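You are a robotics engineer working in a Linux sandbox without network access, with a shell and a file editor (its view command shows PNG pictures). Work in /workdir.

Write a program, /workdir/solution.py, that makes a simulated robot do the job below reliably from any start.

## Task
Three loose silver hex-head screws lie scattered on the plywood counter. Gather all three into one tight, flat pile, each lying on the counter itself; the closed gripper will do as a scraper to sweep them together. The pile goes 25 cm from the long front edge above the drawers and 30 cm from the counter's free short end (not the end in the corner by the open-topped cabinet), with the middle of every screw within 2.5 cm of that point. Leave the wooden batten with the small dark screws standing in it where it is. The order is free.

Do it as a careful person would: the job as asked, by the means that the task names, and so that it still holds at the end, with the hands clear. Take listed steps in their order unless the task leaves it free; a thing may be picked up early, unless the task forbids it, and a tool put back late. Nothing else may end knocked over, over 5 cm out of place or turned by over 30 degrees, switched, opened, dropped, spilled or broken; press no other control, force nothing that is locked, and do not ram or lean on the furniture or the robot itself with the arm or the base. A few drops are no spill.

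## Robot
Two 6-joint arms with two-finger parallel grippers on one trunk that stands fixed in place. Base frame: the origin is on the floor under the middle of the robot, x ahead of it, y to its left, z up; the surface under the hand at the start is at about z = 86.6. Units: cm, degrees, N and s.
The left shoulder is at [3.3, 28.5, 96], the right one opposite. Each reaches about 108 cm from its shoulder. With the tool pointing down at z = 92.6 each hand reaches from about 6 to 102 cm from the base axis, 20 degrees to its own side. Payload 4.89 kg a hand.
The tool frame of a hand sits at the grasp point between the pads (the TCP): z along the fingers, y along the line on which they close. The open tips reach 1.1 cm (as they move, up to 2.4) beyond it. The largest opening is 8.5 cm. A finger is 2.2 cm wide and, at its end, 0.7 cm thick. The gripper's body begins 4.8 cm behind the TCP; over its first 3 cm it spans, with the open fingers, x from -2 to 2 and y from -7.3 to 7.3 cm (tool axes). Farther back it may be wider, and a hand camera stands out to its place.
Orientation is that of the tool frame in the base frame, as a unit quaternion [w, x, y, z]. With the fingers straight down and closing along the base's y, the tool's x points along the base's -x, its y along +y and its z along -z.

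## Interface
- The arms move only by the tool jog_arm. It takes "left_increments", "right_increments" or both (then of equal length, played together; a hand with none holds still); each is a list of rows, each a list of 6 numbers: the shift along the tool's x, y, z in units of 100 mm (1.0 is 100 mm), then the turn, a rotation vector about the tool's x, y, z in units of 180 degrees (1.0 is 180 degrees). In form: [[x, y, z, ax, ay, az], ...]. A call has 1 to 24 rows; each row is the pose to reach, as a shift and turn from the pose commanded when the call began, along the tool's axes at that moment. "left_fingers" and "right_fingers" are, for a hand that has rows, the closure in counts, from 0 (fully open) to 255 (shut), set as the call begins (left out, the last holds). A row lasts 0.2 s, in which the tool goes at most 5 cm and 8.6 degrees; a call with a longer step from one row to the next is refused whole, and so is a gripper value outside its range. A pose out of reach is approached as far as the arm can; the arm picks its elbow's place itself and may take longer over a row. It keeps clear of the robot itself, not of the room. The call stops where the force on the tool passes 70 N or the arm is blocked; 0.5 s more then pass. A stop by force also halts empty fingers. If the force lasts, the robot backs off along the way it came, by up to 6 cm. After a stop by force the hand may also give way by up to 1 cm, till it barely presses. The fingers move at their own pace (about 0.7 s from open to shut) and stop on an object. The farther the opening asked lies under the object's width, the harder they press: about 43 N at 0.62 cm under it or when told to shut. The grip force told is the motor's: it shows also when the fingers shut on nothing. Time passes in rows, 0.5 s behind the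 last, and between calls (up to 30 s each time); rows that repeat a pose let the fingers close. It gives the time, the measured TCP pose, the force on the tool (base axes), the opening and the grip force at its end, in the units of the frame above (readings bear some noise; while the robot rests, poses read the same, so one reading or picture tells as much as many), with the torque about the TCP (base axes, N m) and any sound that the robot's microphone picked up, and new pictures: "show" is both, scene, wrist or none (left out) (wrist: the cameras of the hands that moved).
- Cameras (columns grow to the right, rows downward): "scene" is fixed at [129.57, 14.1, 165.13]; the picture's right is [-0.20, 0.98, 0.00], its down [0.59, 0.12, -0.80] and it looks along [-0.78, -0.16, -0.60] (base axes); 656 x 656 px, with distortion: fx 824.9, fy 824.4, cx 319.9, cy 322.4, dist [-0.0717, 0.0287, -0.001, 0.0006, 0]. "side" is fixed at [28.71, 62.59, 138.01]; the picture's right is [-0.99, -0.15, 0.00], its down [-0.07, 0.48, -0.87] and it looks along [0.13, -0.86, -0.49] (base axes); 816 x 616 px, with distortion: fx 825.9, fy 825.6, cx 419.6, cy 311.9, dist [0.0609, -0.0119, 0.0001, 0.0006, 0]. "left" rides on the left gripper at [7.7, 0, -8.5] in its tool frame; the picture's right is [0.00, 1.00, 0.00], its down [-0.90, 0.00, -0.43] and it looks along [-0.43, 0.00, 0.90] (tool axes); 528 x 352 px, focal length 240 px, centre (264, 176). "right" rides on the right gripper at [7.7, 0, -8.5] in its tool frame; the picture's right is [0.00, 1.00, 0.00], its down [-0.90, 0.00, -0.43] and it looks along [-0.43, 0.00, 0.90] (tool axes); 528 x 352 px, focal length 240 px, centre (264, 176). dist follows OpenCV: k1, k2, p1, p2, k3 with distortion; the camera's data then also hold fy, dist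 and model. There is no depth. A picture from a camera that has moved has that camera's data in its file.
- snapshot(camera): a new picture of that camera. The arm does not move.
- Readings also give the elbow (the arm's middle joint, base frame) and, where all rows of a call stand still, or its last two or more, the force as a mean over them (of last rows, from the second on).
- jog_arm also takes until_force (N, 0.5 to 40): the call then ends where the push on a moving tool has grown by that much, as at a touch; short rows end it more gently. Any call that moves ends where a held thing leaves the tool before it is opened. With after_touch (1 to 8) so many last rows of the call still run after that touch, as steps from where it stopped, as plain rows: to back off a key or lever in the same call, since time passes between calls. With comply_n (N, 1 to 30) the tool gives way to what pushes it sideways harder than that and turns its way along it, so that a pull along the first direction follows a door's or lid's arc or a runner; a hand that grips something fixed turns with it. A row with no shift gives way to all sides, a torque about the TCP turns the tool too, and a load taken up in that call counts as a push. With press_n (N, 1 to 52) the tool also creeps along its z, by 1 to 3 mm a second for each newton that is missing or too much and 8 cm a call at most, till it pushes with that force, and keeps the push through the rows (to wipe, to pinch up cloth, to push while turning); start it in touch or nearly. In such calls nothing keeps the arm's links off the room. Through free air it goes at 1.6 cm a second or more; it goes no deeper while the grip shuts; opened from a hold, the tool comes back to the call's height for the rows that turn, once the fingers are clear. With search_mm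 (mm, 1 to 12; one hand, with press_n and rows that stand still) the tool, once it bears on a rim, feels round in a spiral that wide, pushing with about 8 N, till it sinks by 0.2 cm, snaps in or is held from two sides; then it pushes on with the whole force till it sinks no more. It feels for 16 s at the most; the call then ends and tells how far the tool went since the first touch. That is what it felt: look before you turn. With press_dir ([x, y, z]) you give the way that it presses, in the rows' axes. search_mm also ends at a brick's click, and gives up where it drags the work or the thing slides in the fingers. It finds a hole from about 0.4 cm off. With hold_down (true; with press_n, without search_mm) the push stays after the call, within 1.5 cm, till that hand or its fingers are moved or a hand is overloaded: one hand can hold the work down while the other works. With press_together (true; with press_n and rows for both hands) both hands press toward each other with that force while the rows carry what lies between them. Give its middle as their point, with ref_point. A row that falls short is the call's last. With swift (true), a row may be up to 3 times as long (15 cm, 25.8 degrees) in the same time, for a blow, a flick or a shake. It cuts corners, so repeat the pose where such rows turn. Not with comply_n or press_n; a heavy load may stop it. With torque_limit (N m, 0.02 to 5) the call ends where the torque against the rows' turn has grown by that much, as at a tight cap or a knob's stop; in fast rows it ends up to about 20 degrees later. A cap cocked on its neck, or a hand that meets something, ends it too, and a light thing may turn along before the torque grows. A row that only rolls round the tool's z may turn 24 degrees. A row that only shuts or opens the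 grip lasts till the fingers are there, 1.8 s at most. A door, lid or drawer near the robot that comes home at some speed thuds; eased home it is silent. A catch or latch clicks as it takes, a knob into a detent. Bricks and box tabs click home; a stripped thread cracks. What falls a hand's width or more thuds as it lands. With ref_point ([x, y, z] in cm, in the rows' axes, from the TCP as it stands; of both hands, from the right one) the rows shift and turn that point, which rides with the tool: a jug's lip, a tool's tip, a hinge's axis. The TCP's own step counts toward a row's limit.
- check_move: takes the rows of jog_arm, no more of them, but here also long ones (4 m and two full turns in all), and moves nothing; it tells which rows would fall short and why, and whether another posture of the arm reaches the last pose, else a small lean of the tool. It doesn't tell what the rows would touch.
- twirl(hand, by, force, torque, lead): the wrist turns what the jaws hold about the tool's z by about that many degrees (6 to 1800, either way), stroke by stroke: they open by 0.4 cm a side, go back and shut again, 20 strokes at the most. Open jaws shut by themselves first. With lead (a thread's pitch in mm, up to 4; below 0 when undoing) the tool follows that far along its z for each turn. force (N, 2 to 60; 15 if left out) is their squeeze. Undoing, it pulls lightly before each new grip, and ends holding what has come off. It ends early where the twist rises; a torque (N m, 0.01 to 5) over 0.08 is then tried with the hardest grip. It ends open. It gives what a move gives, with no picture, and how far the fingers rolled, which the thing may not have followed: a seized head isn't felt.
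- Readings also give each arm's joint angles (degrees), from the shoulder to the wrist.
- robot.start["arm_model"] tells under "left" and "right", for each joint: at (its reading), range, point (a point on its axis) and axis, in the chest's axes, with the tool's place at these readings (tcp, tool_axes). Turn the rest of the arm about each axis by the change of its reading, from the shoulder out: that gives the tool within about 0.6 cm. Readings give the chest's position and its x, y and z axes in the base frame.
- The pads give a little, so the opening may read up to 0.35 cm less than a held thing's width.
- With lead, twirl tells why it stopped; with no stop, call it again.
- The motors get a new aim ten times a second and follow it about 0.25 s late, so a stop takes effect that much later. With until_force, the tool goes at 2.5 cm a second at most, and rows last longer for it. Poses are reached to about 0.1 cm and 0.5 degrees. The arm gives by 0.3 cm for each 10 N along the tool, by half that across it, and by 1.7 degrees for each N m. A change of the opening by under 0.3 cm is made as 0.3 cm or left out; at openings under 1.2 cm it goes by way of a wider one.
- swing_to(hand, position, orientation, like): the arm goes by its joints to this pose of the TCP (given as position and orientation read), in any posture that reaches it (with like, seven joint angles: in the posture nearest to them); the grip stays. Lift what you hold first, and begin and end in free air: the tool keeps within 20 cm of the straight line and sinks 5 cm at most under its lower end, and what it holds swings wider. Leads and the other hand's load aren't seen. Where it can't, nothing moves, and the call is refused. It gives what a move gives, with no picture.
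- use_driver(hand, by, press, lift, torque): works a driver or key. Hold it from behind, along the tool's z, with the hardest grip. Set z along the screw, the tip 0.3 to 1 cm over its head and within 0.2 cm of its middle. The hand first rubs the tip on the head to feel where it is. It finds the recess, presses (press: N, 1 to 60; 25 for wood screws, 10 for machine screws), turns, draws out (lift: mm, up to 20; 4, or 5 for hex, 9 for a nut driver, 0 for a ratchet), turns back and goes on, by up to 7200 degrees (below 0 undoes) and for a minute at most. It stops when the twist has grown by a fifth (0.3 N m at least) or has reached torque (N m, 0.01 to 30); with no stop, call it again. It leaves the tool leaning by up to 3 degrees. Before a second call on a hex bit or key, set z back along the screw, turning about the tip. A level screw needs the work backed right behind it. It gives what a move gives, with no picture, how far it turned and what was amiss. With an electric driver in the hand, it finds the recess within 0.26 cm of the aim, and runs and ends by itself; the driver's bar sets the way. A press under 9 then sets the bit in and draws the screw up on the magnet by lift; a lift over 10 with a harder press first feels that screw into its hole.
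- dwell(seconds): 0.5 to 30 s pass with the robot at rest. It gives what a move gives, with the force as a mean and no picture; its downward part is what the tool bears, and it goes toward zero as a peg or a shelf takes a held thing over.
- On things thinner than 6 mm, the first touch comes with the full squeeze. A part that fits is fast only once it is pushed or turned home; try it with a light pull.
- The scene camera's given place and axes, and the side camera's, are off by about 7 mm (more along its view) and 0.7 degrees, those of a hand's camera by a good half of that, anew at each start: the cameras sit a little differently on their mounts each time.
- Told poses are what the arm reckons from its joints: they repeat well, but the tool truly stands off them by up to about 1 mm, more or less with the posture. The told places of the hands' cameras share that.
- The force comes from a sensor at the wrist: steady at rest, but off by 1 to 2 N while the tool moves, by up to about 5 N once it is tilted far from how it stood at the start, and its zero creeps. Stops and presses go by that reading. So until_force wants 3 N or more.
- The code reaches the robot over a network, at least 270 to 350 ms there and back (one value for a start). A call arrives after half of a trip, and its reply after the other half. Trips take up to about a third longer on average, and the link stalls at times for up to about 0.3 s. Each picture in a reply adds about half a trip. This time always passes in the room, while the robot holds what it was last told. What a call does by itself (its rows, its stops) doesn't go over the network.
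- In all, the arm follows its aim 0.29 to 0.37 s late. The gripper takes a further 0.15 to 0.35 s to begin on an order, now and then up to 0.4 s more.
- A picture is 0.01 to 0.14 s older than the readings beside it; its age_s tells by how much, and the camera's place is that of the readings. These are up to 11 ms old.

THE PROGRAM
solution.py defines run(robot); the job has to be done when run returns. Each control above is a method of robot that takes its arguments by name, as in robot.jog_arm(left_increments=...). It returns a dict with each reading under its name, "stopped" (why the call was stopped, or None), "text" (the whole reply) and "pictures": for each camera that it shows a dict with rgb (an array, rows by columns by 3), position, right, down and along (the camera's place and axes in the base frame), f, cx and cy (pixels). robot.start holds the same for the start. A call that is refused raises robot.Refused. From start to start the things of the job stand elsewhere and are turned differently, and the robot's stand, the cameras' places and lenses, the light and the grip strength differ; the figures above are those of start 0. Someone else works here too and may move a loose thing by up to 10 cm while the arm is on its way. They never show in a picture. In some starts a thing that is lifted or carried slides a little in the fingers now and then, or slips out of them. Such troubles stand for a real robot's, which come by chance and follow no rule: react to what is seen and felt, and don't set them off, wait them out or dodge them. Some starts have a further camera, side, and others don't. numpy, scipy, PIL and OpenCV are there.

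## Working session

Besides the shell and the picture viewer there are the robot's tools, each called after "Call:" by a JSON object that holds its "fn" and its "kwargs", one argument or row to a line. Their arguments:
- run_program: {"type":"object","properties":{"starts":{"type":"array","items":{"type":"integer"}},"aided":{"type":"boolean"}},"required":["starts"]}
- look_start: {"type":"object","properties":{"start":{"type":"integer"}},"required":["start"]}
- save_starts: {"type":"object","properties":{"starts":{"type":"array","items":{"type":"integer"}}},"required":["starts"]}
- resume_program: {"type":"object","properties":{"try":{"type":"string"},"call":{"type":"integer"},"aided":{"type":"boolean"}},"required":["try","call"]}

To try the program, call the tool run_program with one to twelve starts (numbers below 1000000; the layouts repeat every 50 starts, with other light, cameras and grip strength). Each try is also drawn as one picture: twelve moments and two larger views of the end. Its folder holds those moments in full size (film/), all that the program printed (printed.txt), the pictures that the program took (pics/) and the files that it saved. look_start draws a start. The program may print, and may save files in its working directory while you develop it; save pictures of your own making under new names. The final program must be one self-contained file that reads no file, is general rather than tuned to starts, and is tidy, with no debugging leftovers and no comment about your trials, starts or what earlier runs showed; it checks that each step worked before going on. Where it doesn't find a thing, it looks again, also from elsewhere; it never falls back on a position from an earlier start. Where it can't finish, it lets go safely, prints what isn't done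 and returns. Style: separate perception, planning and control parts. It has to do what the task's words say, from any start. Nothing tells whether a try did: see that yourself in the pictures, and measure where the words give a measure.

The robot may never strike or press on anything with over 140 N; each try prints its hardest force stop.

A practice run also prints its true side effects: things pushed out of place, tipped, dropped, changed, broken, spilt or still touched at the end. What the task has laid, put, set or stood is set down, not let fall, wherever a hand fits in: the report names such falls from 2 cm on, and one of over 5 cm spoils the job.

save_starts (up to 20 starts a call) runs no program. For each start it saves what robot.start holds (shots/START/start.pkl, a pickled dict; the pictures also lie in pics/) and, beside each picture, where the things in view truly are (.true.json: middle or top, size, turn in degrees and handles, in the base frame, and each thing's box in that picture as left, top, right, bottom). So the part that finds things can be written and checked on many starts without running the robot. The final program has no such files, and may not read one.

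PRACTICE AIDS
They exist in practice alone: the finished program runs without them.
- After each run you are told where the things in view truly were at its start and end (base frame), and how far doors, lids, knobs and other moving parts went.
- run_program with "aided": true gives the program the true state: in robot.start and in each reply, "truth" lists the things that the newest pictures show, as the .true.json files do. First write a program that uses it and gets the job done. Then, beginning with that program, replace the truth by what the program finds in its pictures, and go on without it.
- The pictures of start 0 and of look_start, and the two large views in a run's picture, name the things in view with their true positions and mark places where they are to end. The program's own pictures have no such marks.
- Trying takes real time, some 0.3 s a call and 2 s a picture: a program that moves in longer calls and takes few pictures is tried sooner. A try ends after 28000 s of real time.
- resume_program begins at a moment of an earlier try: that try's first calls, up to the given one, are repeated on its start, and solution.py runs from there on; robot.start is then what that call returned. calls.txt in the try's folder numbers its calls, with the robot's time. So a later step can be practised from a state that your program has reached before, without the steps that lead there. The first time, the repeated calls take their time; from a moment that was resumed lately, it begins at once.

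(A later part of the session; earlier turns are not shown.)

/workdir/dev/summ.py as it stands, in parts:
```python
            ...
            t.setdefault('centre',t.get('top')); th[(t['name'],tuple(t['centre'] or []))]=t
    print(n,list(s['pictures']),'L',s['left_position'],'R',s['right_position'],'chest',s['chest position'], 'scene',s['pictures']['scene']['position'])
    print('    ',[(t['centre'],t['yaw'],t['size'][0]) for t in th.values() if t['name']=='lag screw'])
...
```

View /workdir/dev/m_scene.png

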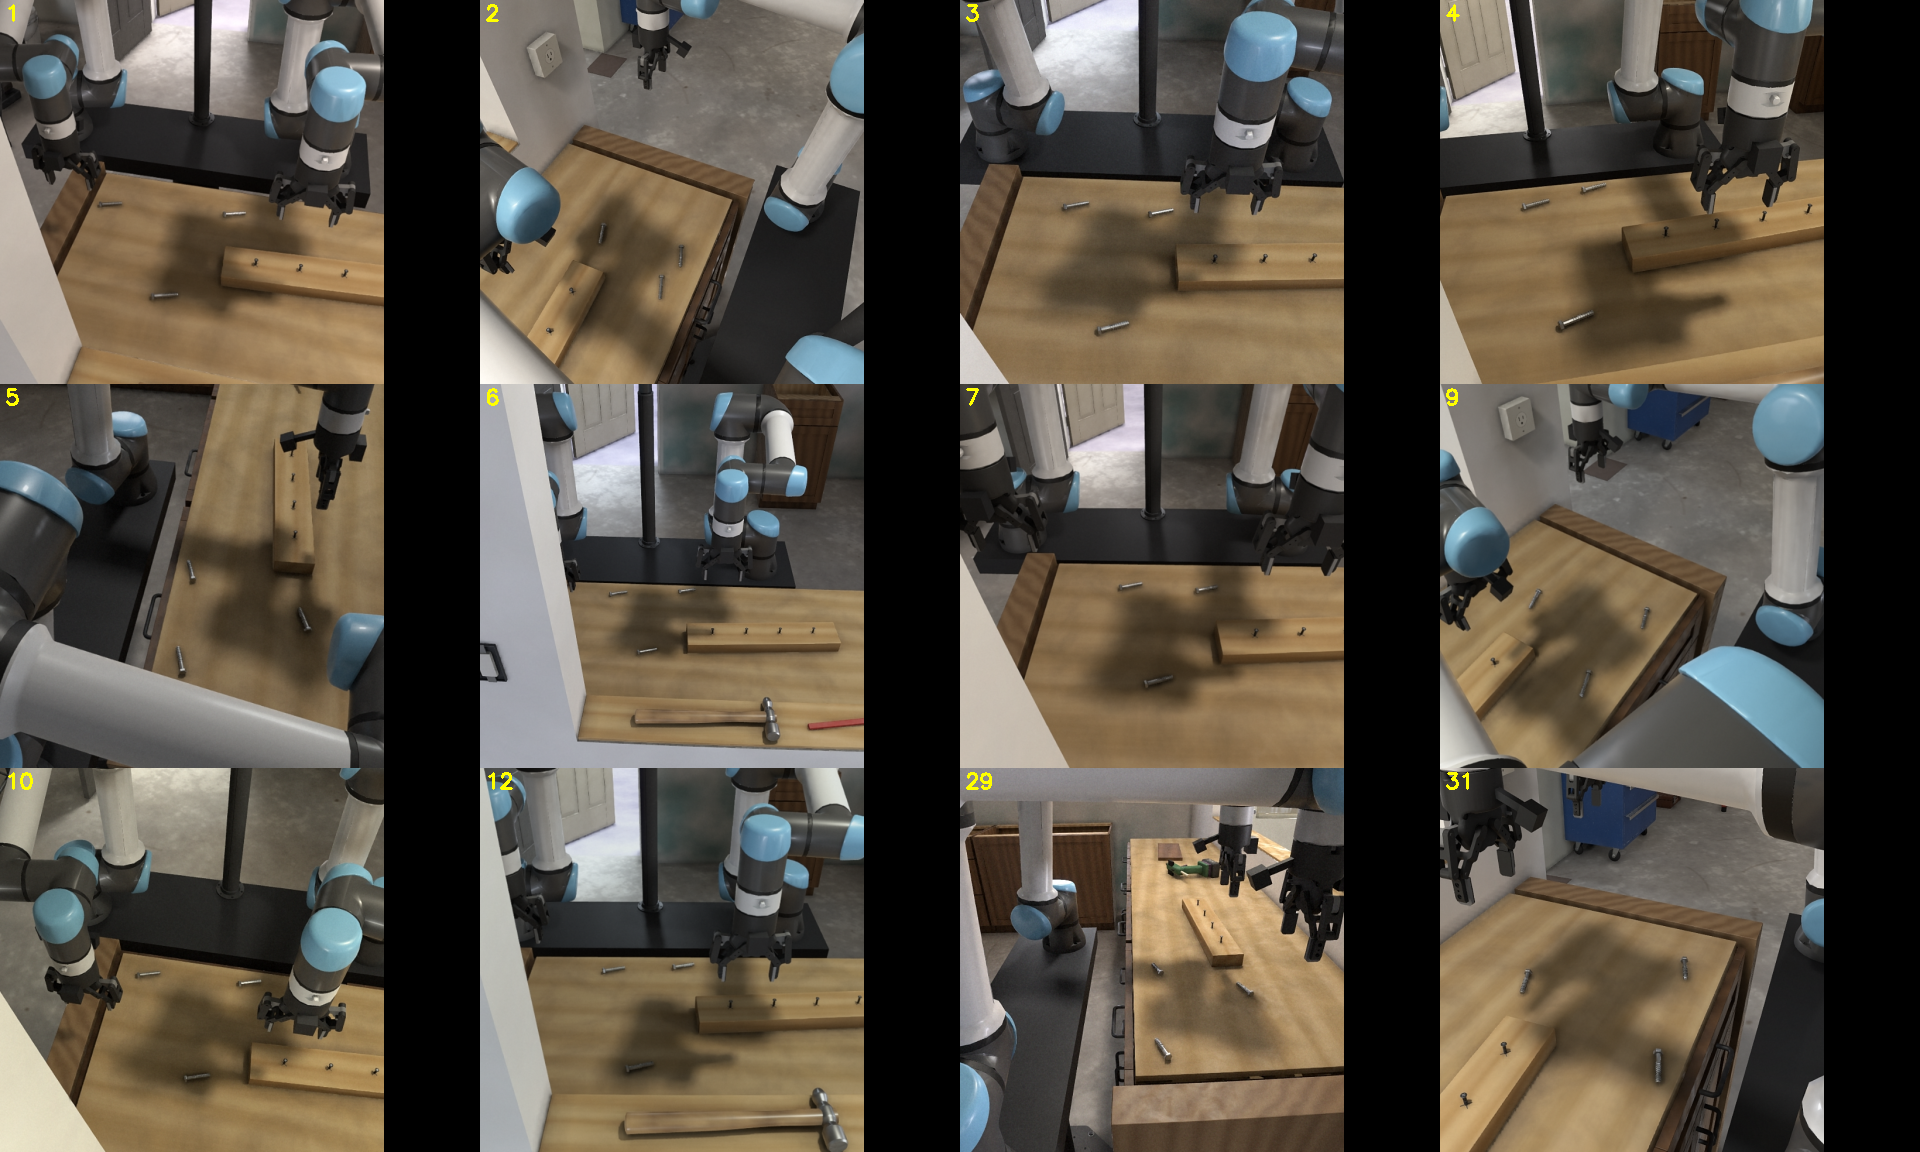

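View /workdir/dev/m_right.png

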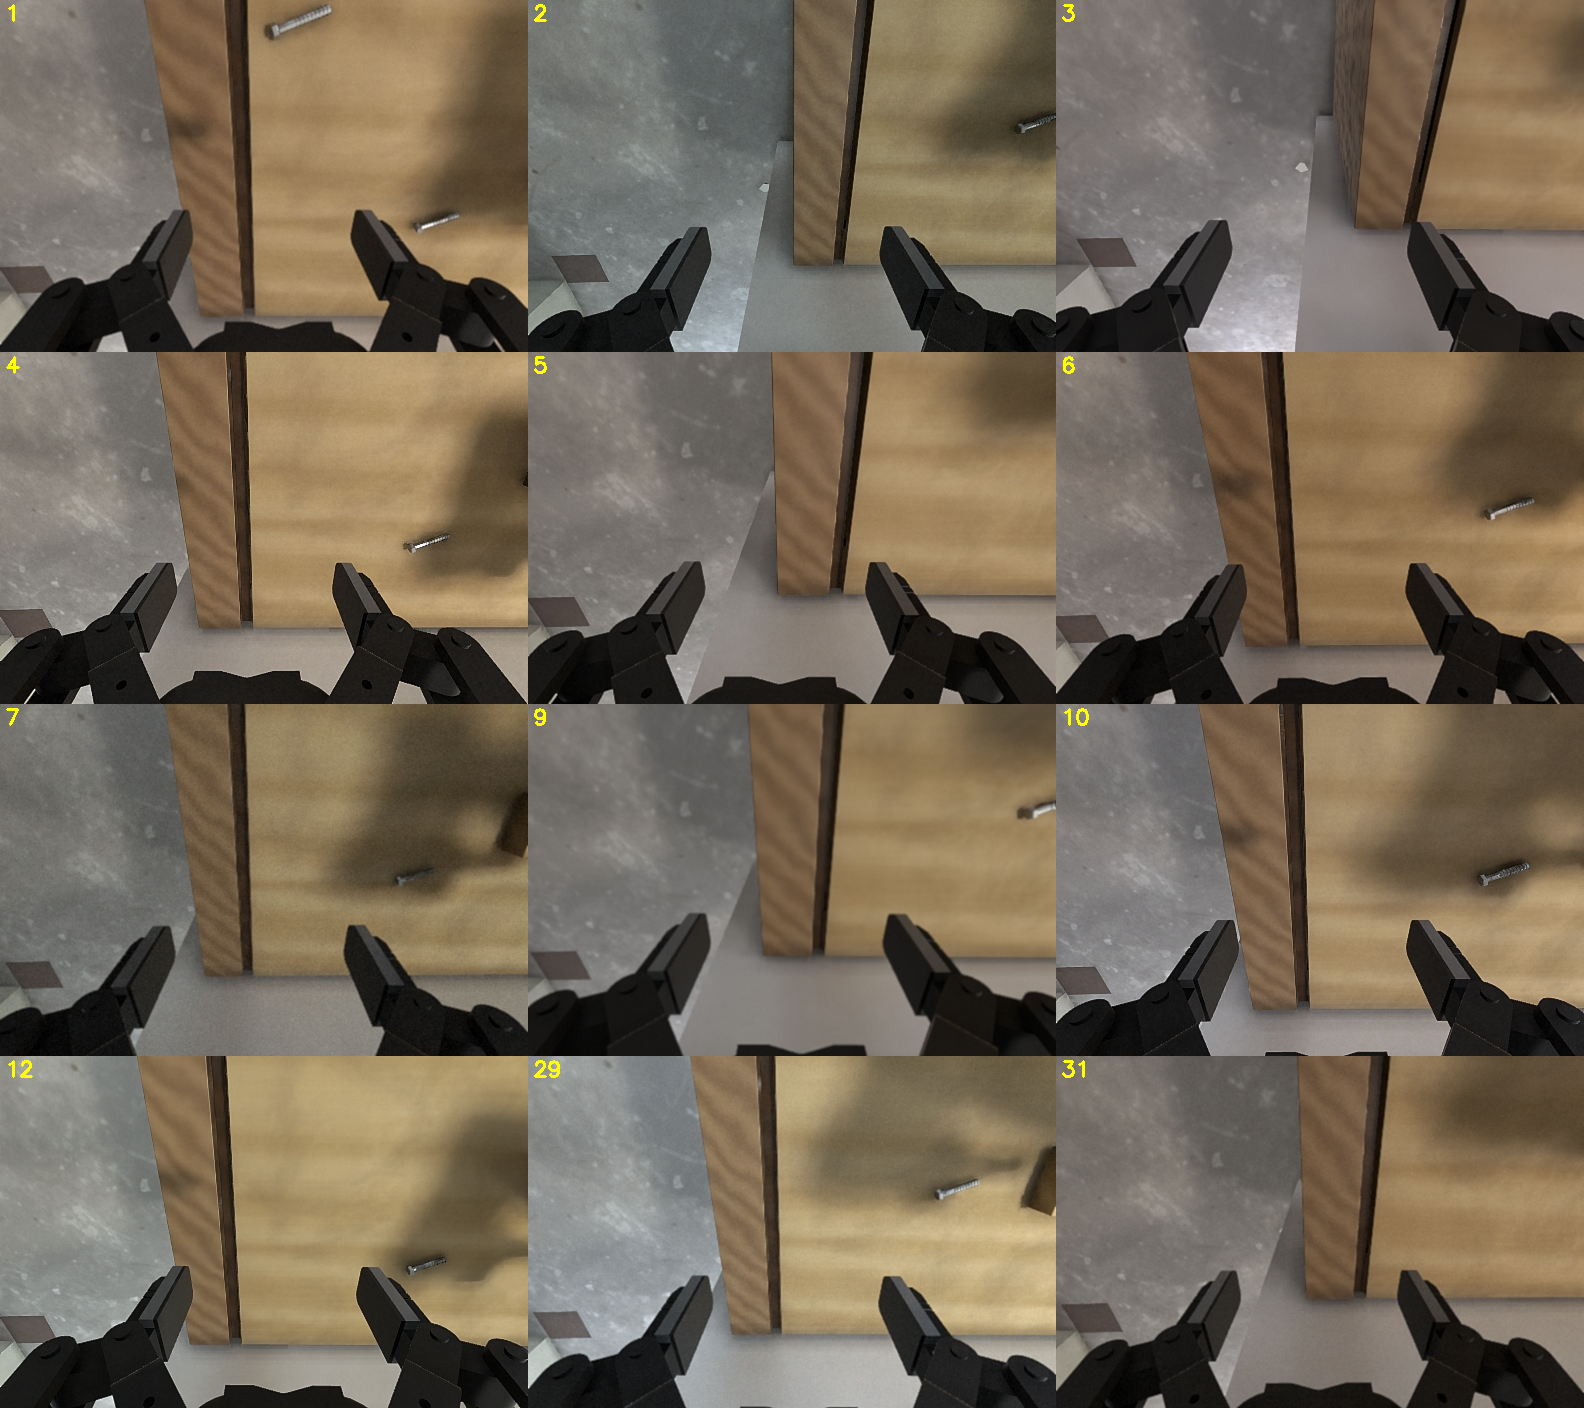

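```bash
cd /workdir; cat > dev/cams.py <<'E'
import pickle,os,numpy as np
from scipy.spatial.transform import Rotation as R
for n in sorted(int(d) for d in os.listdir('shots')):
    s=pickle.load(open(f'shots/{n}/start.pkl','rb'))
    p=s['pictures']['right']; q=s['right_orientation']; Rt=R.from_quat(q[1:]+q[:1]).as_matrix()
    print(n,p['rgb'].shape,p['f'],p['cx'],p['cy'],p.get('dist'),np.round(Rt.T@(p['position']-s['right_position']),2),np.round(Rt.T@p['along'],3),np.round(Rt.T@p['right'],3),q,s['pictures']['scene'].get('model'),s['pictures']['side'].get('model'))
E
python3 dev/cams.py
cat > dev/rect.py <<'E'
import pickle,sys,numpy as np,cv2
def project(p,P):
    d=P-p['position']; x=d@p['right']; y=d@p['down']; z=d@p['along']
    x=x/z;y=y/z
    if 'dist' in p:
        k1,k2,p1,p2,k3=p['dist']; r2=x*x+y*y; g=1+k1*r2+k2*r2**2+k3*r2**3
        x,y=x*g+2*p1*x*y+p2*(r2+2*x*x),y*g+p1*(r2+2*y*y)+2*p2*x*y
    u=p['cx']+p['f']*x; v=p['cy']+p.get('fy',p['f'])*y
    u[z<=0]=-1
    return u,v
def rect(p,x0=15,x1=100,y0=-55,y1=30,s=8,z=86.6):
    X,Y=np.meshgrid(np.arange(x1,x0,-1/s),np.arange(y1,y0,-1/s),indexing='ij')
    u,v=project(p,np.stack([X,Y,X*0+z],-1))
    im=cv2.remap(p['rgb'],u.astype('f4'),v.astype('f4'),cv2.INTER_LINEAR)[...,::-1].copy()
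    for x in range(20,100,10): cv2.putText(im,str(x),(0,int((x1-x)*s)),0,.4,(0,255,255)); cv2.line(im,(0,int((x1-x)*s)),(im.shape[1],int((x1-x)*s)),(0,255,255))
    for y in range(-50,30,10): cv2.putText(im,str(y),(int((y1-y)*s),12),0,.4,(0,255,255)); cv2.line(im,(int((y1-y)*s),0),(int((y1-y)*s),im.shape[0]),(0,255,255))
    return im
if __name__=='__main__':
    s=pickle.load(open(f'shots/{sys.argv[1]}/start.pkl','rb'))
    cv2.imwrite('dev/r.png',np.hstack([rect(s['pictures'][c]) for c in ('scene','side','right')]))
E
python3 dev/rect.py 0
```

```text
0 (352, 528, 3) 239.6 264.0 176.0 None [ 7.76  0.   -8.54] [-0.431  0.001  0.903] [-0.001  1.    -0.001] [0.0, 0.0, 1.0, 0.0] radial radial
1 (352, 528, 3) 239.6 264.0 176.0 None [ 7.66 -0.09 -8.55] [-0.431  0.     0.903] [0.001 1.    0.   ] [0.0, 0.0, 1.0, 0.0] radial radial
2 (352, 528, 3) 239.6 264.0 176.0 None [ 7.71  0.07 -8.52] [-0.43   0.002  0.903] [ 0.001  1.    -0.001] [0.001, -0.001, 1.0, -0.001] radial radial
3 (352, 528, 3) 239.6 264.0 176.0 None [ 7.64 -0.04 -8.52] [-0.431 -0.     0.902] [0. 1. 0.] [0.0, 0.0, 1.0, 0.0] radial radial
4 (352, 528, 3) 239.6 264.0 176.0 None [ 7.64 -0.02 -8.52] [-0.431 -0.     0.902] [-0.001  1.     0.   ] [0.0, 0.0, 1.0, 0.0] radial radial
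5 (352, 528, 3) 239.6 264.0 176.0 None [ 7.65 -0.01 -8.51] [-0.431  0.003  0.902] [ 0.001  1.    -0.002] [0.0, 0.0, 1.0, -0.001] radial radial
6 (352, 528, 3) 239.6 264.0 176.0 None [ 7.73 -0.03 -8.52] [-0.43   0.001  0.903] [0.002 1.    0.   ] [0.0, 0.0, 1.0, 0.0] radial radial
7 (352, 528, 3) 239.6 264.0 176.0 None [ 7.66 -0.05 -8.52] [-0.43   0.     0.903] [0.002 1.    0.   ] [0.0, 0.0, 1.0, 0.0] radial radial
8 (352, 528, 3) 239.6 264.0 176.0 None [ 7.63  0.04 -8.5 ] [-0.431 -0.     0.902] [0.    1.    0.001] [0.0, -0.001, 1.0, -0.002] radial radial
9 (352, 528, 3) 239.6 264.0 176.0 None [ 7.78  0.02 -8.48] [-0.43   0.001  0.903] [ 0.     1.    -0.001] [-0.001, -0.001, 1.0, -0.001] radial radial
10 (352, 528, 3) 239.6 264.0 176.0 None [ 7.63  0.03 -8.5 ] [-0.43   0.001  0.903] [-0.     1.    -0.001] [0.0, 0.0, 1.0, 0.0] radial radial
11 (352, 528, 3) 239.6 264.0 176.0 None [ 7.64 -0.05 -8.54] [-0.431  0.001  0.902] [ 0.001  1.    -0.   ] [0.0, 0.0, 1.0, 0.0] radial radial
12 (352, 528, 3) 239.6 264.0 176.0 None [ 7.69 -0.05 -8.54] [-0.43  -0.001  0.903] [0.    1.    0.001] [0.0, 0.0, 1.0, 0.001] radial radial
13 (352, 528, 3) 239.6 264.0 176.0 None [ 7.63  0.01 -8.51] [-0.431 -0.     0.902] [0.    1.    0.001] [0.0, 0.001, 1.0, 0.0] radial radial
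14 (352, 528, 3) 239.6 264.0 176.0 None [ 7.68 -0.01 -8.49] [-0.43   0.001  0.903] [ 0.002  1.    -0.001] [0.0, 0.0, 1.0, 0.0] radial radial
15 (352, 528, 3) 239.6 264.0 176.0 None [ 7.68 -0.06 -8.51] [-0.43  -0.     0.903] [-0.001  1.    -0.   ] [0.0, -0.001, 1.0, 0.0] radial radial
16 (352, 528, 3) 239.6 264.0 176.0 None [ 7.74 -0.01 -8.54] [-0.43  -0.     0.903] [-0.001  1.    -0.   ] [0.001, -0.001, 1.0, -0.002] radial radial
17 (352, 528, 3) 239.6 264.0 176.0 None [ 7.65  0.   -8.54] [-0.43   0.     0.903] [-0.  1. -0.] [0.0, 0.0, 1.0, 0.0] radial radial
18 (352, 528, 3) 239.6 264.0 176.0 None [ 7.62  0.   -8.51] [-0.43   0.001  0.903] [0.002 1.    0.   ] [0.0, 0.0, 1.0, 0.0] radial radial
19 (352, 528, 3) 239.6 264.0 176.0 None [ 7.74 -0.01 -8.54] [-0.43  -0.     0.903] [0.002 1.    0.001] [0.0, 0.001, 1.0, 0.0] radial radial
20 (352, 528, 3) 239.6 264.0 176.0 None [ 7.74  0.   -8.51] [-0.431  0.     0.903] [-0.  1. -0.] [-0.001, -0.001, 1.0, 0.001] radial radial
21 (352, 528, 3) 239.6 264.0 176.0 None [ 7.67 -0.07 -8.52] [-0.429  0.     0.903] [0.001 1.    0.   ] [0.0, 0.0, 1.0, 0.0] radial radial
22 (352, 528, 3) 239.6 264.0 176.0 None [ 7.65  0.04 -8.49] [-0.428  0.002  0.904] [ 0.     1.    -0.002] [0.0, 0.0, 1.0, 0.0] radial radial
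23 (352, 528, 3) 239.6 264.0 176.0 None [ 7.68  0.06 -8.51] [-0.43   0.001  0.903] [ 0.     1.    -0.001] [0.0, 0.0, 1.0, 0.0] radial radial
24 (352, 528, 3) 239.6 264.0 176.0 None [ 7.74 -0.06 -8.51] [-0.431  0.     0.902] [0.001 1.    0.   ] [0.0, 0.0, 1.0, 0.0] radial radial
25 (352, 528, 3) 239.6 264.0 176.0 None [ 7.67  0.01 -8.54] [-0.43   0.     0.903] [-0.001  1.    -0.001] [0.0, 0.0, 1.0, 0.0] radial radial
26 (352, 528, 3) 239.6 264.0 176.0 None [ 7.72  0.03 -8.49] [-0.43   0.002  0.903] [ 0.     1.    -0.003] [0.0, 0.0, 1.0, 0.0] radial radial
27 (352, 528, 3) 239.6 264.0 176.0 None [ 7.73  0.04 -8.53] [-0.431  0.001  0.902] [-0.     1.    -0.001] [0.0, -0.001, 1.0, 0.0] radial radial
28 (352, 528, 3) 239.6 264.0 176.0 None [ 7.6   0.02 -8.53] [-0.431  0.     0.902] [0.001 1.    0.   ] [0.0, 0.0, 1.0, 0.0] radial radial
29 (352, 528, 3) 239.6 264.0 176.0 None [ 7.7  -0.02 -8.5 ] [-0.43  -0.     0.903] [-0.001  1.    -0.   ] [0.0, 0.0, 1.0, 0.0] radial radial
30 (352, 528, 3) 239.6 264.0 176.0 None [ 7.89 -0.02 -8.41] [-0.431  0.     0.902] [ 0.  1. -0.] [0.0, 0.0, 1.0, 0.0] radial radial
31 (352, 528, 3) 239.6 264.0 176.0 None [ 7.69  0.09 -8.52] [-0.43  -0.     0.903] [-0.  1.  0.] [-0.001, -0.001, 1.0, 0.0] radial radial
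32 (352, 528, 3) 239.6 264.0 176.0 None [ 7.74  0.03 -8.48] [-0.431 -0.002  0.903] [-0.001  1.     0.001] [-0.001, -0.001, 1.0, 0.0] radial radial
33 (352, 528, 3) 239.6 264.0 176.0 None [ 7.64  0.05 -8.53] [-0.428 -0.001  0.904] [-0.002  1.     0.   ] [0.001, 0.0, 1.0, 0.0] radial radial
34 (352, 528, 3) 239.6 264.0 176.0 None [ 7.61 -0.02 -8.53] [-0.43  -0.002  0.903] [0.    1.    0.002] [0.0, 0.0, 1.0, 0.0] radial radial
35 (352, 528, 3) 239.6 264.0 176.0 None [ 7.6  -0.01 -8.52] [-0.432 -0.     0.902] [0. 1. 0.] [0.0, 0.0, 1.0, 0.0] radial radial
36 (352, 528, 3) 239.6 264.0 176.0 None [ 7.63  0.07 -8.56] [-0.429  0.001  0.903] [-0.     1.    -0.001] [0.001, 0.0, 1.0, 0.0] radial radial
37 (352, 528, 3) 239.6 264.0 176.0 None [ 7.75  0.05 -8.51] [-0.43   0.001  0.903] [-0.001  1.    -0.001] [0.0, 0.0, 1.0, 0.0] radial radial
38 (352, 528, 3) 239.6 264.0 176.0 None [ 7.75 -0.01 -8.51] [-0.43   0.     0.903] [0.001 1.    0.   ] [0.0, 0.0, 1.0, 0.0] radial radial
39 (352, 528, 3) 239.6 264.0 176.0 None [ 7.64 -0.01 -8.53] [-0.43   0.001  0.903] [-0.001  1.    -0.001] [0.001, -0.001, 1.0, -0.002] radial radial
```

View /workdir/dev/r.png

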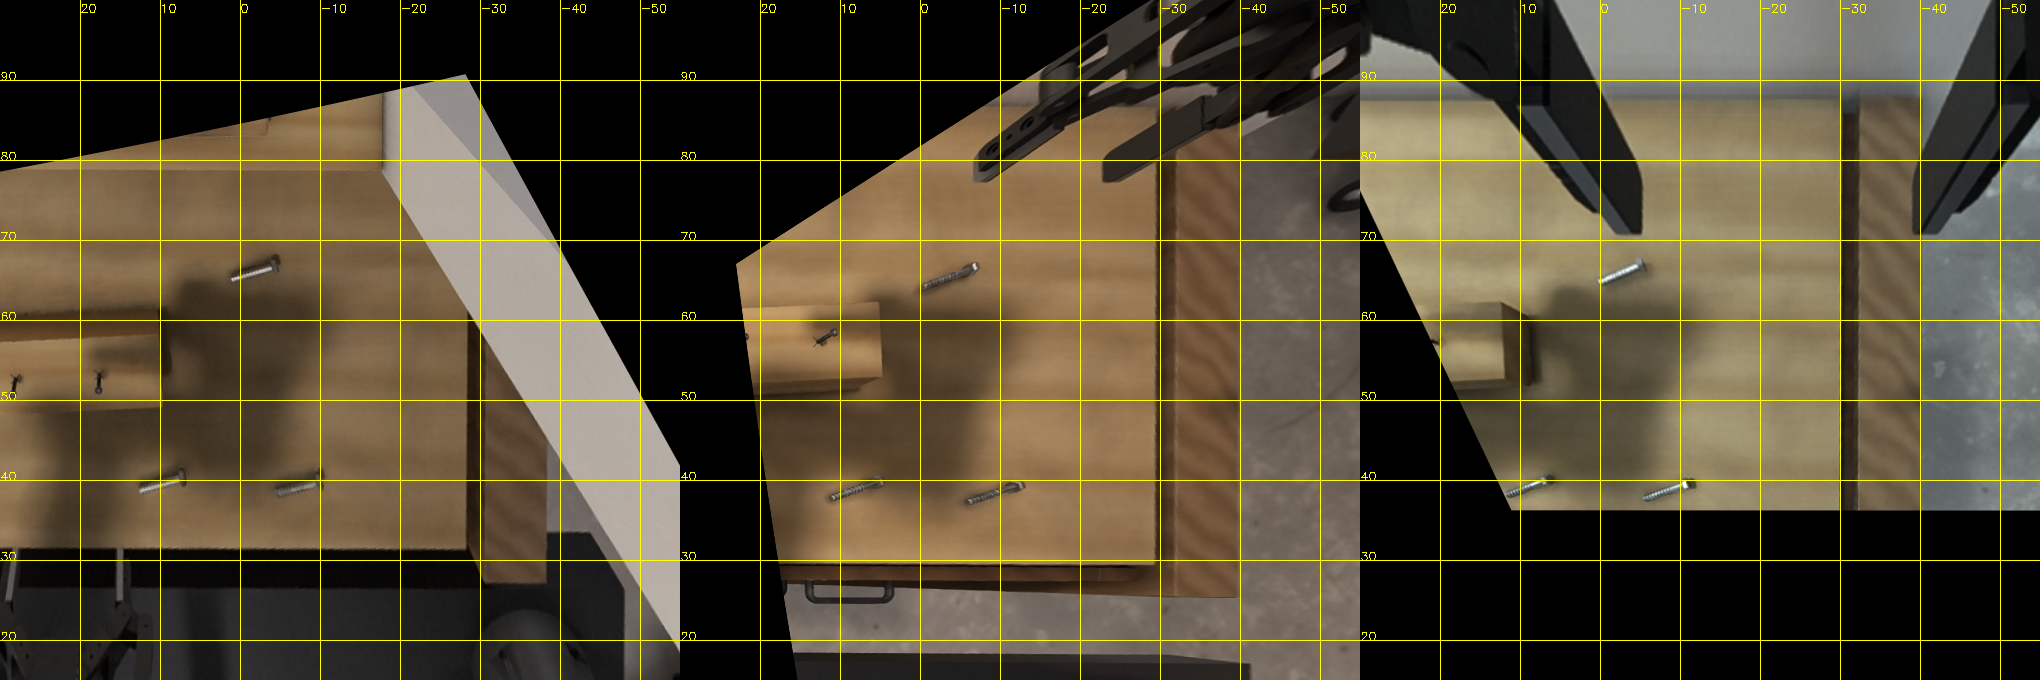

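```bash
cd /workdir; python3 -c "
import cv2,numpy as np
a=cv2.imread('start0/pics/000_left.png')[55:90,15:215]; b=cv2.imread('start0/pics/000_right.png')[100:135,328:528]; c=cv2.imread('start0/pics/000_scene.png')[405:440,250:450]; d=cv2.imread('start0/pics/000_side.png')[370:405,300:500]
cv2.imwrite('dev/z.png',cv2.resize(np.vstack([a,b,c,d]),None,fx=6,fy=6,interpolation=cv2.INTER_CUBIC))"
```

```text
(no output)
```

View /workdir/dev/z.png

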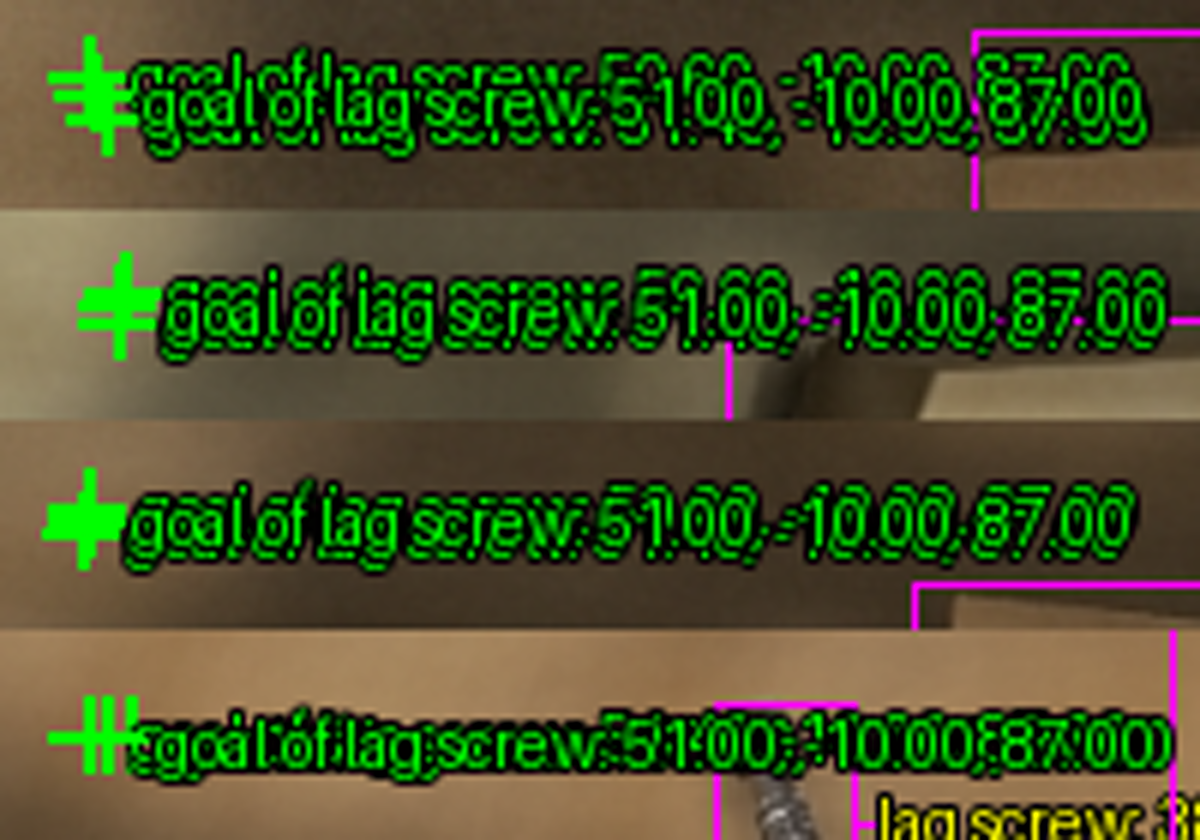

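Call:
{"fn": "look_start", "kwargs": {
  "start": 29
}}

```text
time: 0.0
left_position: [54.46, 13.57, 109.35]
left_orientation: [0.0, 0.0, 1.0, 0.0]
left_ft_force: [0.0, 0.0, 0.0]
left_ft_torque: [0.0, 0.0, 0.0]
left_width: 8.53
left_grasp_force: 0.0
left_joint angles: [16.6, 7.6, 0.0, 89.1, 96.7, 90.0, 16.6]
left_elbow: [11.19, 39.7, 138.1]
right_position: [56.09, -22.7, 112.62]
right_orientation: [0.0, 0.0, 1.0, 0.0]
right_ft_force: [0.0, 0.0, 0.0]
right_ft_torque: [0.0, 0.0, 0.0]
right_width: 8.53
right_grasp_force: 0.0
right_joint angles: [6.6, 3.8, 0.0, 88.6, 92.4, 90.0, 6.6]
right_elbow: [8.69, -41.0, 138.4]
chest position: [0.02, 0.0, 96.0]
chest axes: [[1.0, 0.0, 0.0], [0.0, 1.0, 0.0], [0.0, 0.0, 1.0]]
pictures: runs/003_start29/pics/000_scene.png, runs/003_start29/pics/000_right.png, runs/003_start29/pics/000_left.png, runs/003_start29/pics/000_side.png
```

View /workdir/runs/003_start29/pics/000_scene.png

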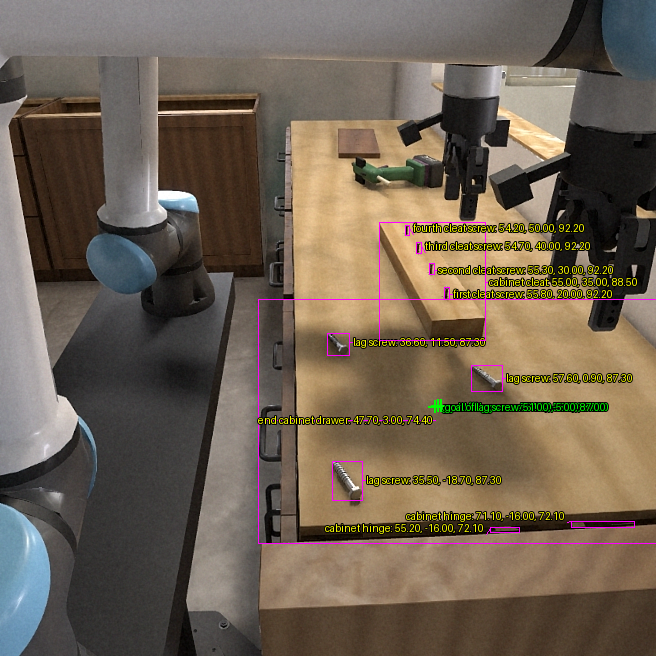

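View /workdir/runs/003_start29/pics/000_side.png

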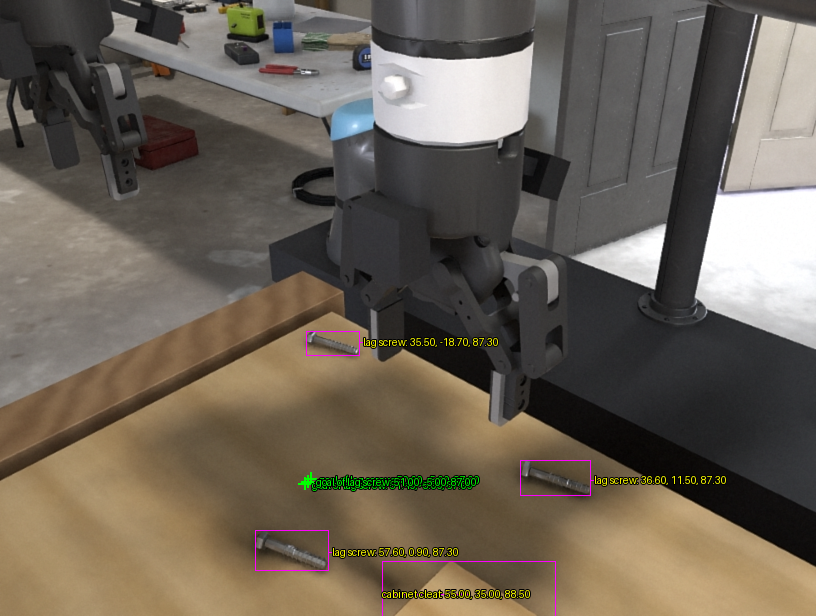

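Call:
{"fn": "look_start", "kwargs": {
  "start": 31
}}

```text
time: 0.0
left_position: [53.13, 17.9, 114.38]
left_orientation: [0.0, -0.001, 1.0, 0.0]
left_ft_force: [0.0, 0.0, 0.0]
left_ft_torque: [0.0, 0.0, 0.0]
left_width: 8.51
left_grasp_force: 0.0
left_joint angles: [12.5, 2.7, 0.0, 87.1, 89.8, 90.0, 12.5]
left_elbow: [7.8, 40.89, 138.51]
right_position: [63.58, -32.62, 108.59]
right_orientation: [-0.001, -0.001, 1.0, 0.0]
right_ft_force: [0.0, 0.0, 0.0]
right_ft_torque: [0.0, 0.0, 0.0]
right_width: 8.51
right_grasp_force: 0.1
right_joint angles: [-4.0, 10.7, 0.0, 86.5, 97.1, 90.0, -4.1]
right_elbow: [14.0, -41.9, 137.81]
chest position: [0.01, -0.0, 96.02]
chest axes: [[1.0, 0.0004, 0.0], [-0.0004, 1.0, 0.0], [0.0, 0.0, 1.0]]
pictures: runs/004_start31/pics/000_scene.png, runs/004_start31/pics/000_right.png, runs/004_start31/pics/000_left.png, runs/004_start31/pics/000_side.png
```

View /workdir/runs/004_start31/pics/000_scene.png

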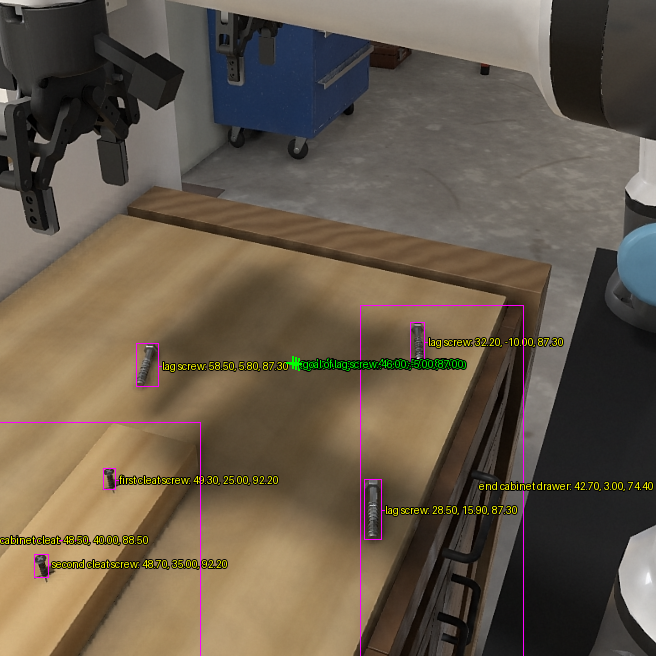

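```bash
cd /workdir; cat > dev/base.py <<'E'
import numpy as np, pickle, math
from scipy.spatial.transform import Rotation as Rot
R0=np.diag([-1.,1,-1])
def Rdown(yaw,tilt=0): return Rot.from_euler('z',yaw,degrees=True).as_matrix()@Rot.from_euler('y',tilt,degrees=True).as_matrix()@R0
class Arm:
    def __init__(s,robot,hand): s.robot=robot; s.hand=hand; s.last=robot.start; s.log=[]
    def pose(s):
        q=s.last[s.hand+'_orientation']
        return np.array(s.last[s.hand+'_position'],float),Rot.from_quat(list(q[1:])+[q[0]]).as_matrix()
    def yaw(s):
        R=s.pose()[1]; return math.degrees(math.atan2(-R[0,1],R[1,1]))
    def play(s,poses,show=None,fingers=None,tag='',**kw):
        for i in range(0,len(poses),24):
            p,R=s.pose(); rows=[]
            for P,Q in poses[i:i+24]:
                rows.append([float(v) for v in list(R.T@(P-p)/10)+list(Rot.from_matrix(R.T@Q).as_rotvec()/np.pi)])
            a={s.hand+'_increments':rows}
            if fingers is not None: a[s.hand+'_fingers']=fingers
            if show and i+24>=len(poses): a['show']=show
            s.last=r=s.robot.jog_arm(**a,**kw)
            s.log.append((tag,r))
            print(tag,r['time'],r[s.hand+'_position'],round(s.yaw(),1),r[s.hand+'_ft_force'],r[s.hand+'_width'],r[s.hand+'_joint angles'],r['stopped'])
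            if r.get('truth') and r.get('pictures'):
                T=r['truth']; T=T['things'] if isinstance(T,dict) else T
                print('      ',[(t['centre'],t['yaw'],t['tilt']) for t in T if t['name']=='lag screw'])
            if r['stopped']: break
        return r
    def go(s,P,yaw,tilt=0,step=4,hold=0,**kw):
        p,R=s.pose(); P=np.array(P,float); y0=s.yaw()
        j=s.last[s.hand+'_joint angles']; 
        if s.hand=='right': y0+=360*round((j[0]-j[6]-y0)/360)
        t0=getattr(s,'tilt',0); s.tilt=tilt
        n=max(1,int(np.ceil(max(np.linalg.norm(P-p)/step,math.hypot(yaw-y0,tilt-t0)/8))))
        poses=[(p+(P-p)*k/n,Rdown(y0+(yaw-y0)*k/n,t0+(tilt-t0)*k/n)) for k in range(1,n+1)]
        return s.play(poses+poses[-1:]*hold,**kw)
E
cat dev/base.py > solution.py; cat >> solution.py <<'E'
def run(robot):
    L=Arm(robot,'left'); A=Arm(robot,'right')
    L.go([45,50,118],0,tag='park'); A.last=L.last
    A.go([50,-15,120],0,fingers=255,show='wrist',hold=2,tag='v0')
    A.go([45,-10,125],0,tilt=25,show='wrist',hold=2,tag='v1')
    A.go([42,-20,118],90,show='wrist',hold=2,tag='v2')
    A.go([42,-20,118],170,show='wrist',hold=2,tag='v3')
    A.go([40,-30,110],-90,show='wrist',hold=2,tag='v4')
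    A.go([36,-35,108],0,tilt=20,show='wrist',hold=2,tag='v5')
    A.go([48,-12,100],0,show='wrist',hold=2,tag='v6')
    A.go([48,-12,90.5],0,hold=2,tag='pre')
    A.go([48,-12,88],0,step=0.15,until_force=4,tag='touch')
    r=robot.dwell(seconds=0.5); A.last=r; print(r['text'])
    z=r['right_position'][2]
    for dz in (0.05,0.1,0.15,0.2,0.3):
        A.go([48,-12,z+dz],0,hold=3,tag='up%.2f'%dz)
    A.go([48,-12,96],0,tag='up')
    c=np.array([38.8,-8.6]); h=20
    d=np.array([np.cos(np.radians(h)),np.sin(np.radians(h))])
    A.go([*(c-2.8*d),96],h-90,show='wrist',hold=2,tag='above')
    zp=z+0.3
    A.go([*(c-2.8*d),zp],h-90,step=1,show='both',hold=2,tag='down')
    for k in (0,2,5,8):
        A.go([*(c+k*d),zp],h-90,step=0.5,show='wrist',hold=1,tag='push')
    p=c+8*d; 
    for sgn in (-1,-1,1):
        poses=[]
        for k in range(12):
            h+=sgn*2.5; d=np.array([np.cos(np.radians(h)),np.sin(np.radians(h))]); p=p+0.3*d; h+=sgn*2.5
            poses.append((np.array([*p,zp]),Rdown(h-90)))
        A.play(poses,show='wrist',tag='arc')
    d=np.array([np.cos(np.radians(h)),np.sin(np.radians(h))])
    A.go([*(p-d),zp],h-90,step=0.5,show='wrist',tag='back')
    A.go([*(p-d),100],h-90,show='both',tag='lift')
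    pickle.dump(A.log,open('log.pkl','wb'))
E
```

```text
(no output)
```

Call:
{"fn": "run_program", "kwargs": {
  "starts": [0],
  "aided": true
}}

```text
start 0: the program crashed; ended at 72 s after 27 calls; force stops 0; side effects: lag is still touched; picture: runs/005_start0/film.png
truly, at the start (base frame, cm): lag screw middle [38.8, -8.6, 87.3], turned 110.0 degrees; lag screw middle [39.2, 8.4, 87.3], turned 110.0 degrees; lag screw middle [65.6, -2.9, 87.3], turned 110.0 degrees; first cleat screw middle [55.8, 16.2, 92.2], slid to 0.0 (shut 0.0, open 1.8); second cleat screw middle [55.3, 26.2, 92.2], slid to 0.0 (shut 0.0, open 1.8); cabinet cleat middle [55.0, 31.2, 88.5], turned 93.0 degrees; third cleat screw middle [54.7, 36.2, 92.2], slid to 0.0 (shut 0.0, open 1.8); fourth cleat screw middle [54.2, 46.2, 92.2], slid to 0.0 (shut 0.0, open 1.8); hammer middle [94.0, 15.0, 104.6], turned 92.0 degrees; end cabinet drawer middle [47.7, -2.0, 74.4], slid to 0.0 (shut 0.0, open 42.0)
truly, at the end (base frame, cm): lag screw middle [51.2, -8.5, 87.1], turned 32.0 degrees; lag screw middle [39.2, 8.4, 87.3], turned 110.0 degrees; lag screw middle [65.6, -2.9, 87.3], turned 110.0 degrees; end cabinet drawer middle [47.7, -2.0, 74.4], slid to 0.0 (shut 0.0, open 42.0); first cleat screw middle [55.8, 16.2, 92.2], slid to 0.0 (shut 0.0, open 1.8); fourth cleat screw middle [54.2, 46.2, 92.2], slid to 0.0 (shut 0.0, open 1.8); third cleat screw middle [54.7, 36.2, 92.2], slid to 0.0 (shut 0.0, open 1.8); second cleat screw middle [55.3, 26.2, 92.2], slid to 0.0 (shut 0.0, open 1.8); cabinet cleat middle [55.0, 31.2, 88.5], turned 93.0 degrees
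truly, parts that move: first cleat screw slides from 0 (shut) to 18 (open) mm: 0 at the start, 0 to 0 on the way, 0 at the end; second cleat screw slides from 0 (shut) to 18 (open) mm: 0 at the start, 0 to 0 on the way, 0 at the end; third cleat screw slides from 0 (shut) to 18 (open) mm: 0 at the start, 0 to 0 on the way, 0 at the end; fourth cleat screw slides from 0 (shut) to 18 (open) mm: 0 at the start, 0 to 0 on the way, 0 at the end; end cabinet drawer slides from 0 (shut) to 420 (open) mm: 0 at the start, 0 to 0 on the way, 0 at the end; knob cabinet top drawer slides from 0 (shut) to 420 (open) mm: 0 at the start, 0 to 0 on the way, 0 at the end
.4, -0.2] 0.0 [20.5, 6.7, 0.0, 110.7, 117.4, 90.0, 20.4] None
above 51.5 [36.19, -9.56, 96.0] -70.3 [0.6, 0.2, -0.1] 0.0 [29.5, -3.4, 0.0, 121.2, 118.0, 90.1, 99.8] None
       [([38.8, -8.6, 87.3], 110.0, 2), ([39.2, 8.4, 87.3], 110.0, 2), ([65.6, -2.9, 87.3], 110.0, 2)]
down 54.5 [36.18, -9.54, 89.27] -70.2 [0.4, 0.4, 0.0] 0.0 [29.4, 2.8, 0.0, 126.7, 129.3, 90.0, 99.7] None
       [([38.8, -8.6, 87.3], 110.0, 2), ([39.2, 8.4, 87.3], 110.0, 2), ([65.6, -2.9, 87.3], 110.0, 2)]
push 57.3 [38.76, -8.57, 89.23] -69.6 [0.3, 0.0, -0.3] 0.0 [29.0, 6.1, 0.0, 123.3, 129.5, 90.1, 98.7] None
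       [([40.2, -7.9, 87.1], 117.0, 135), ([39.2, 8.4, 87.3], 110.0, 2), ([65.6, -2.9, 87.3], 110.0, 2)]
push 59.7 [40.7, -7.93, 89.38] -70.0 [-0.6, 0.2, 3.1] 0.0 [28.4, 8.3, 0.0, 120.2, 128.4, 89.9, 98.5] None
       [([41.6, -7.4, 87.1], 116.0, 172), ([39.2, 8.4, 87.3], 110.0, 2), ([65.6, -2.9, 87.3], 110.0, 2)]
push 62.3 [43.41, -6.89, 89.37] -70.0 [-2.5, -0.6, 7.9] 0.0 [27.9, 11.7, 0.0, 116.1, 127.7, 89.8, 98.0] None
       [([44.3, -6.5, 87.1], 113.0, 163), ([39.2, 8.4, 87.3], 110.0, 2), ([65.6, -2.9, 87.3], 110.0, 2)]
push 65.2 [46.4, -5.85, 89.36] -70.2 [-2.3, -1.4, 9.6] 0.0 [27.5, 15.2, 0.0, 111.6, 126.7, 90.0, 97.7] None
       [([47.3, -5.4, 87.1], 113.0, 162), ([39.2, 8.4, 87.3], 110.0, 2), ([65.6, -2.9, 87.3], 110.0, 2)]
arc 68.8 [49.74, -6.34, 89.36] -129.6 [-0.3, 3.9, 9.7] 0.0 [25.5, 17.8, 0.0, 108.1, 126.2, 90.2, 155.1] None
       [([50.6, -6.9, 87.1], 53.0, 162), ([39.2, 8.4, 87.3], 110.0, 2), ([65.6, -2.9, 87.3], 110.0, 2)]
arc 71.0 [50.72, -7.75, 89.39] -151.8 [-0.2, 3.0, 12.3] 0.0 [23.4, 17.7, 0.0, 108.1, 125.6, 89.5, 175.3] None
       [([51.2, -8.5, 87.1], 32.0, 153), ([39.2, 8.4, 87.3], 110.0, 2), ([65.6, -2.9, 87.3], 110.0, 2)]
Traceback (most recent call last):
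  File "solution.py", line 66, in run
    A.play(poses,show='wrist',tag='arc')
    ~~~~~~^^^^^^^^^^^^^^^^^^^^^^^^^^^^^^
  File "solution.py", line 20, in play
    s.last=r=s.robot.jog_arm(**a,**kw)
             ~~~~~~~~~~~~~~~^^^^^^^^^^
Refused: row 1 steps farther than a row can; nothing moved
```

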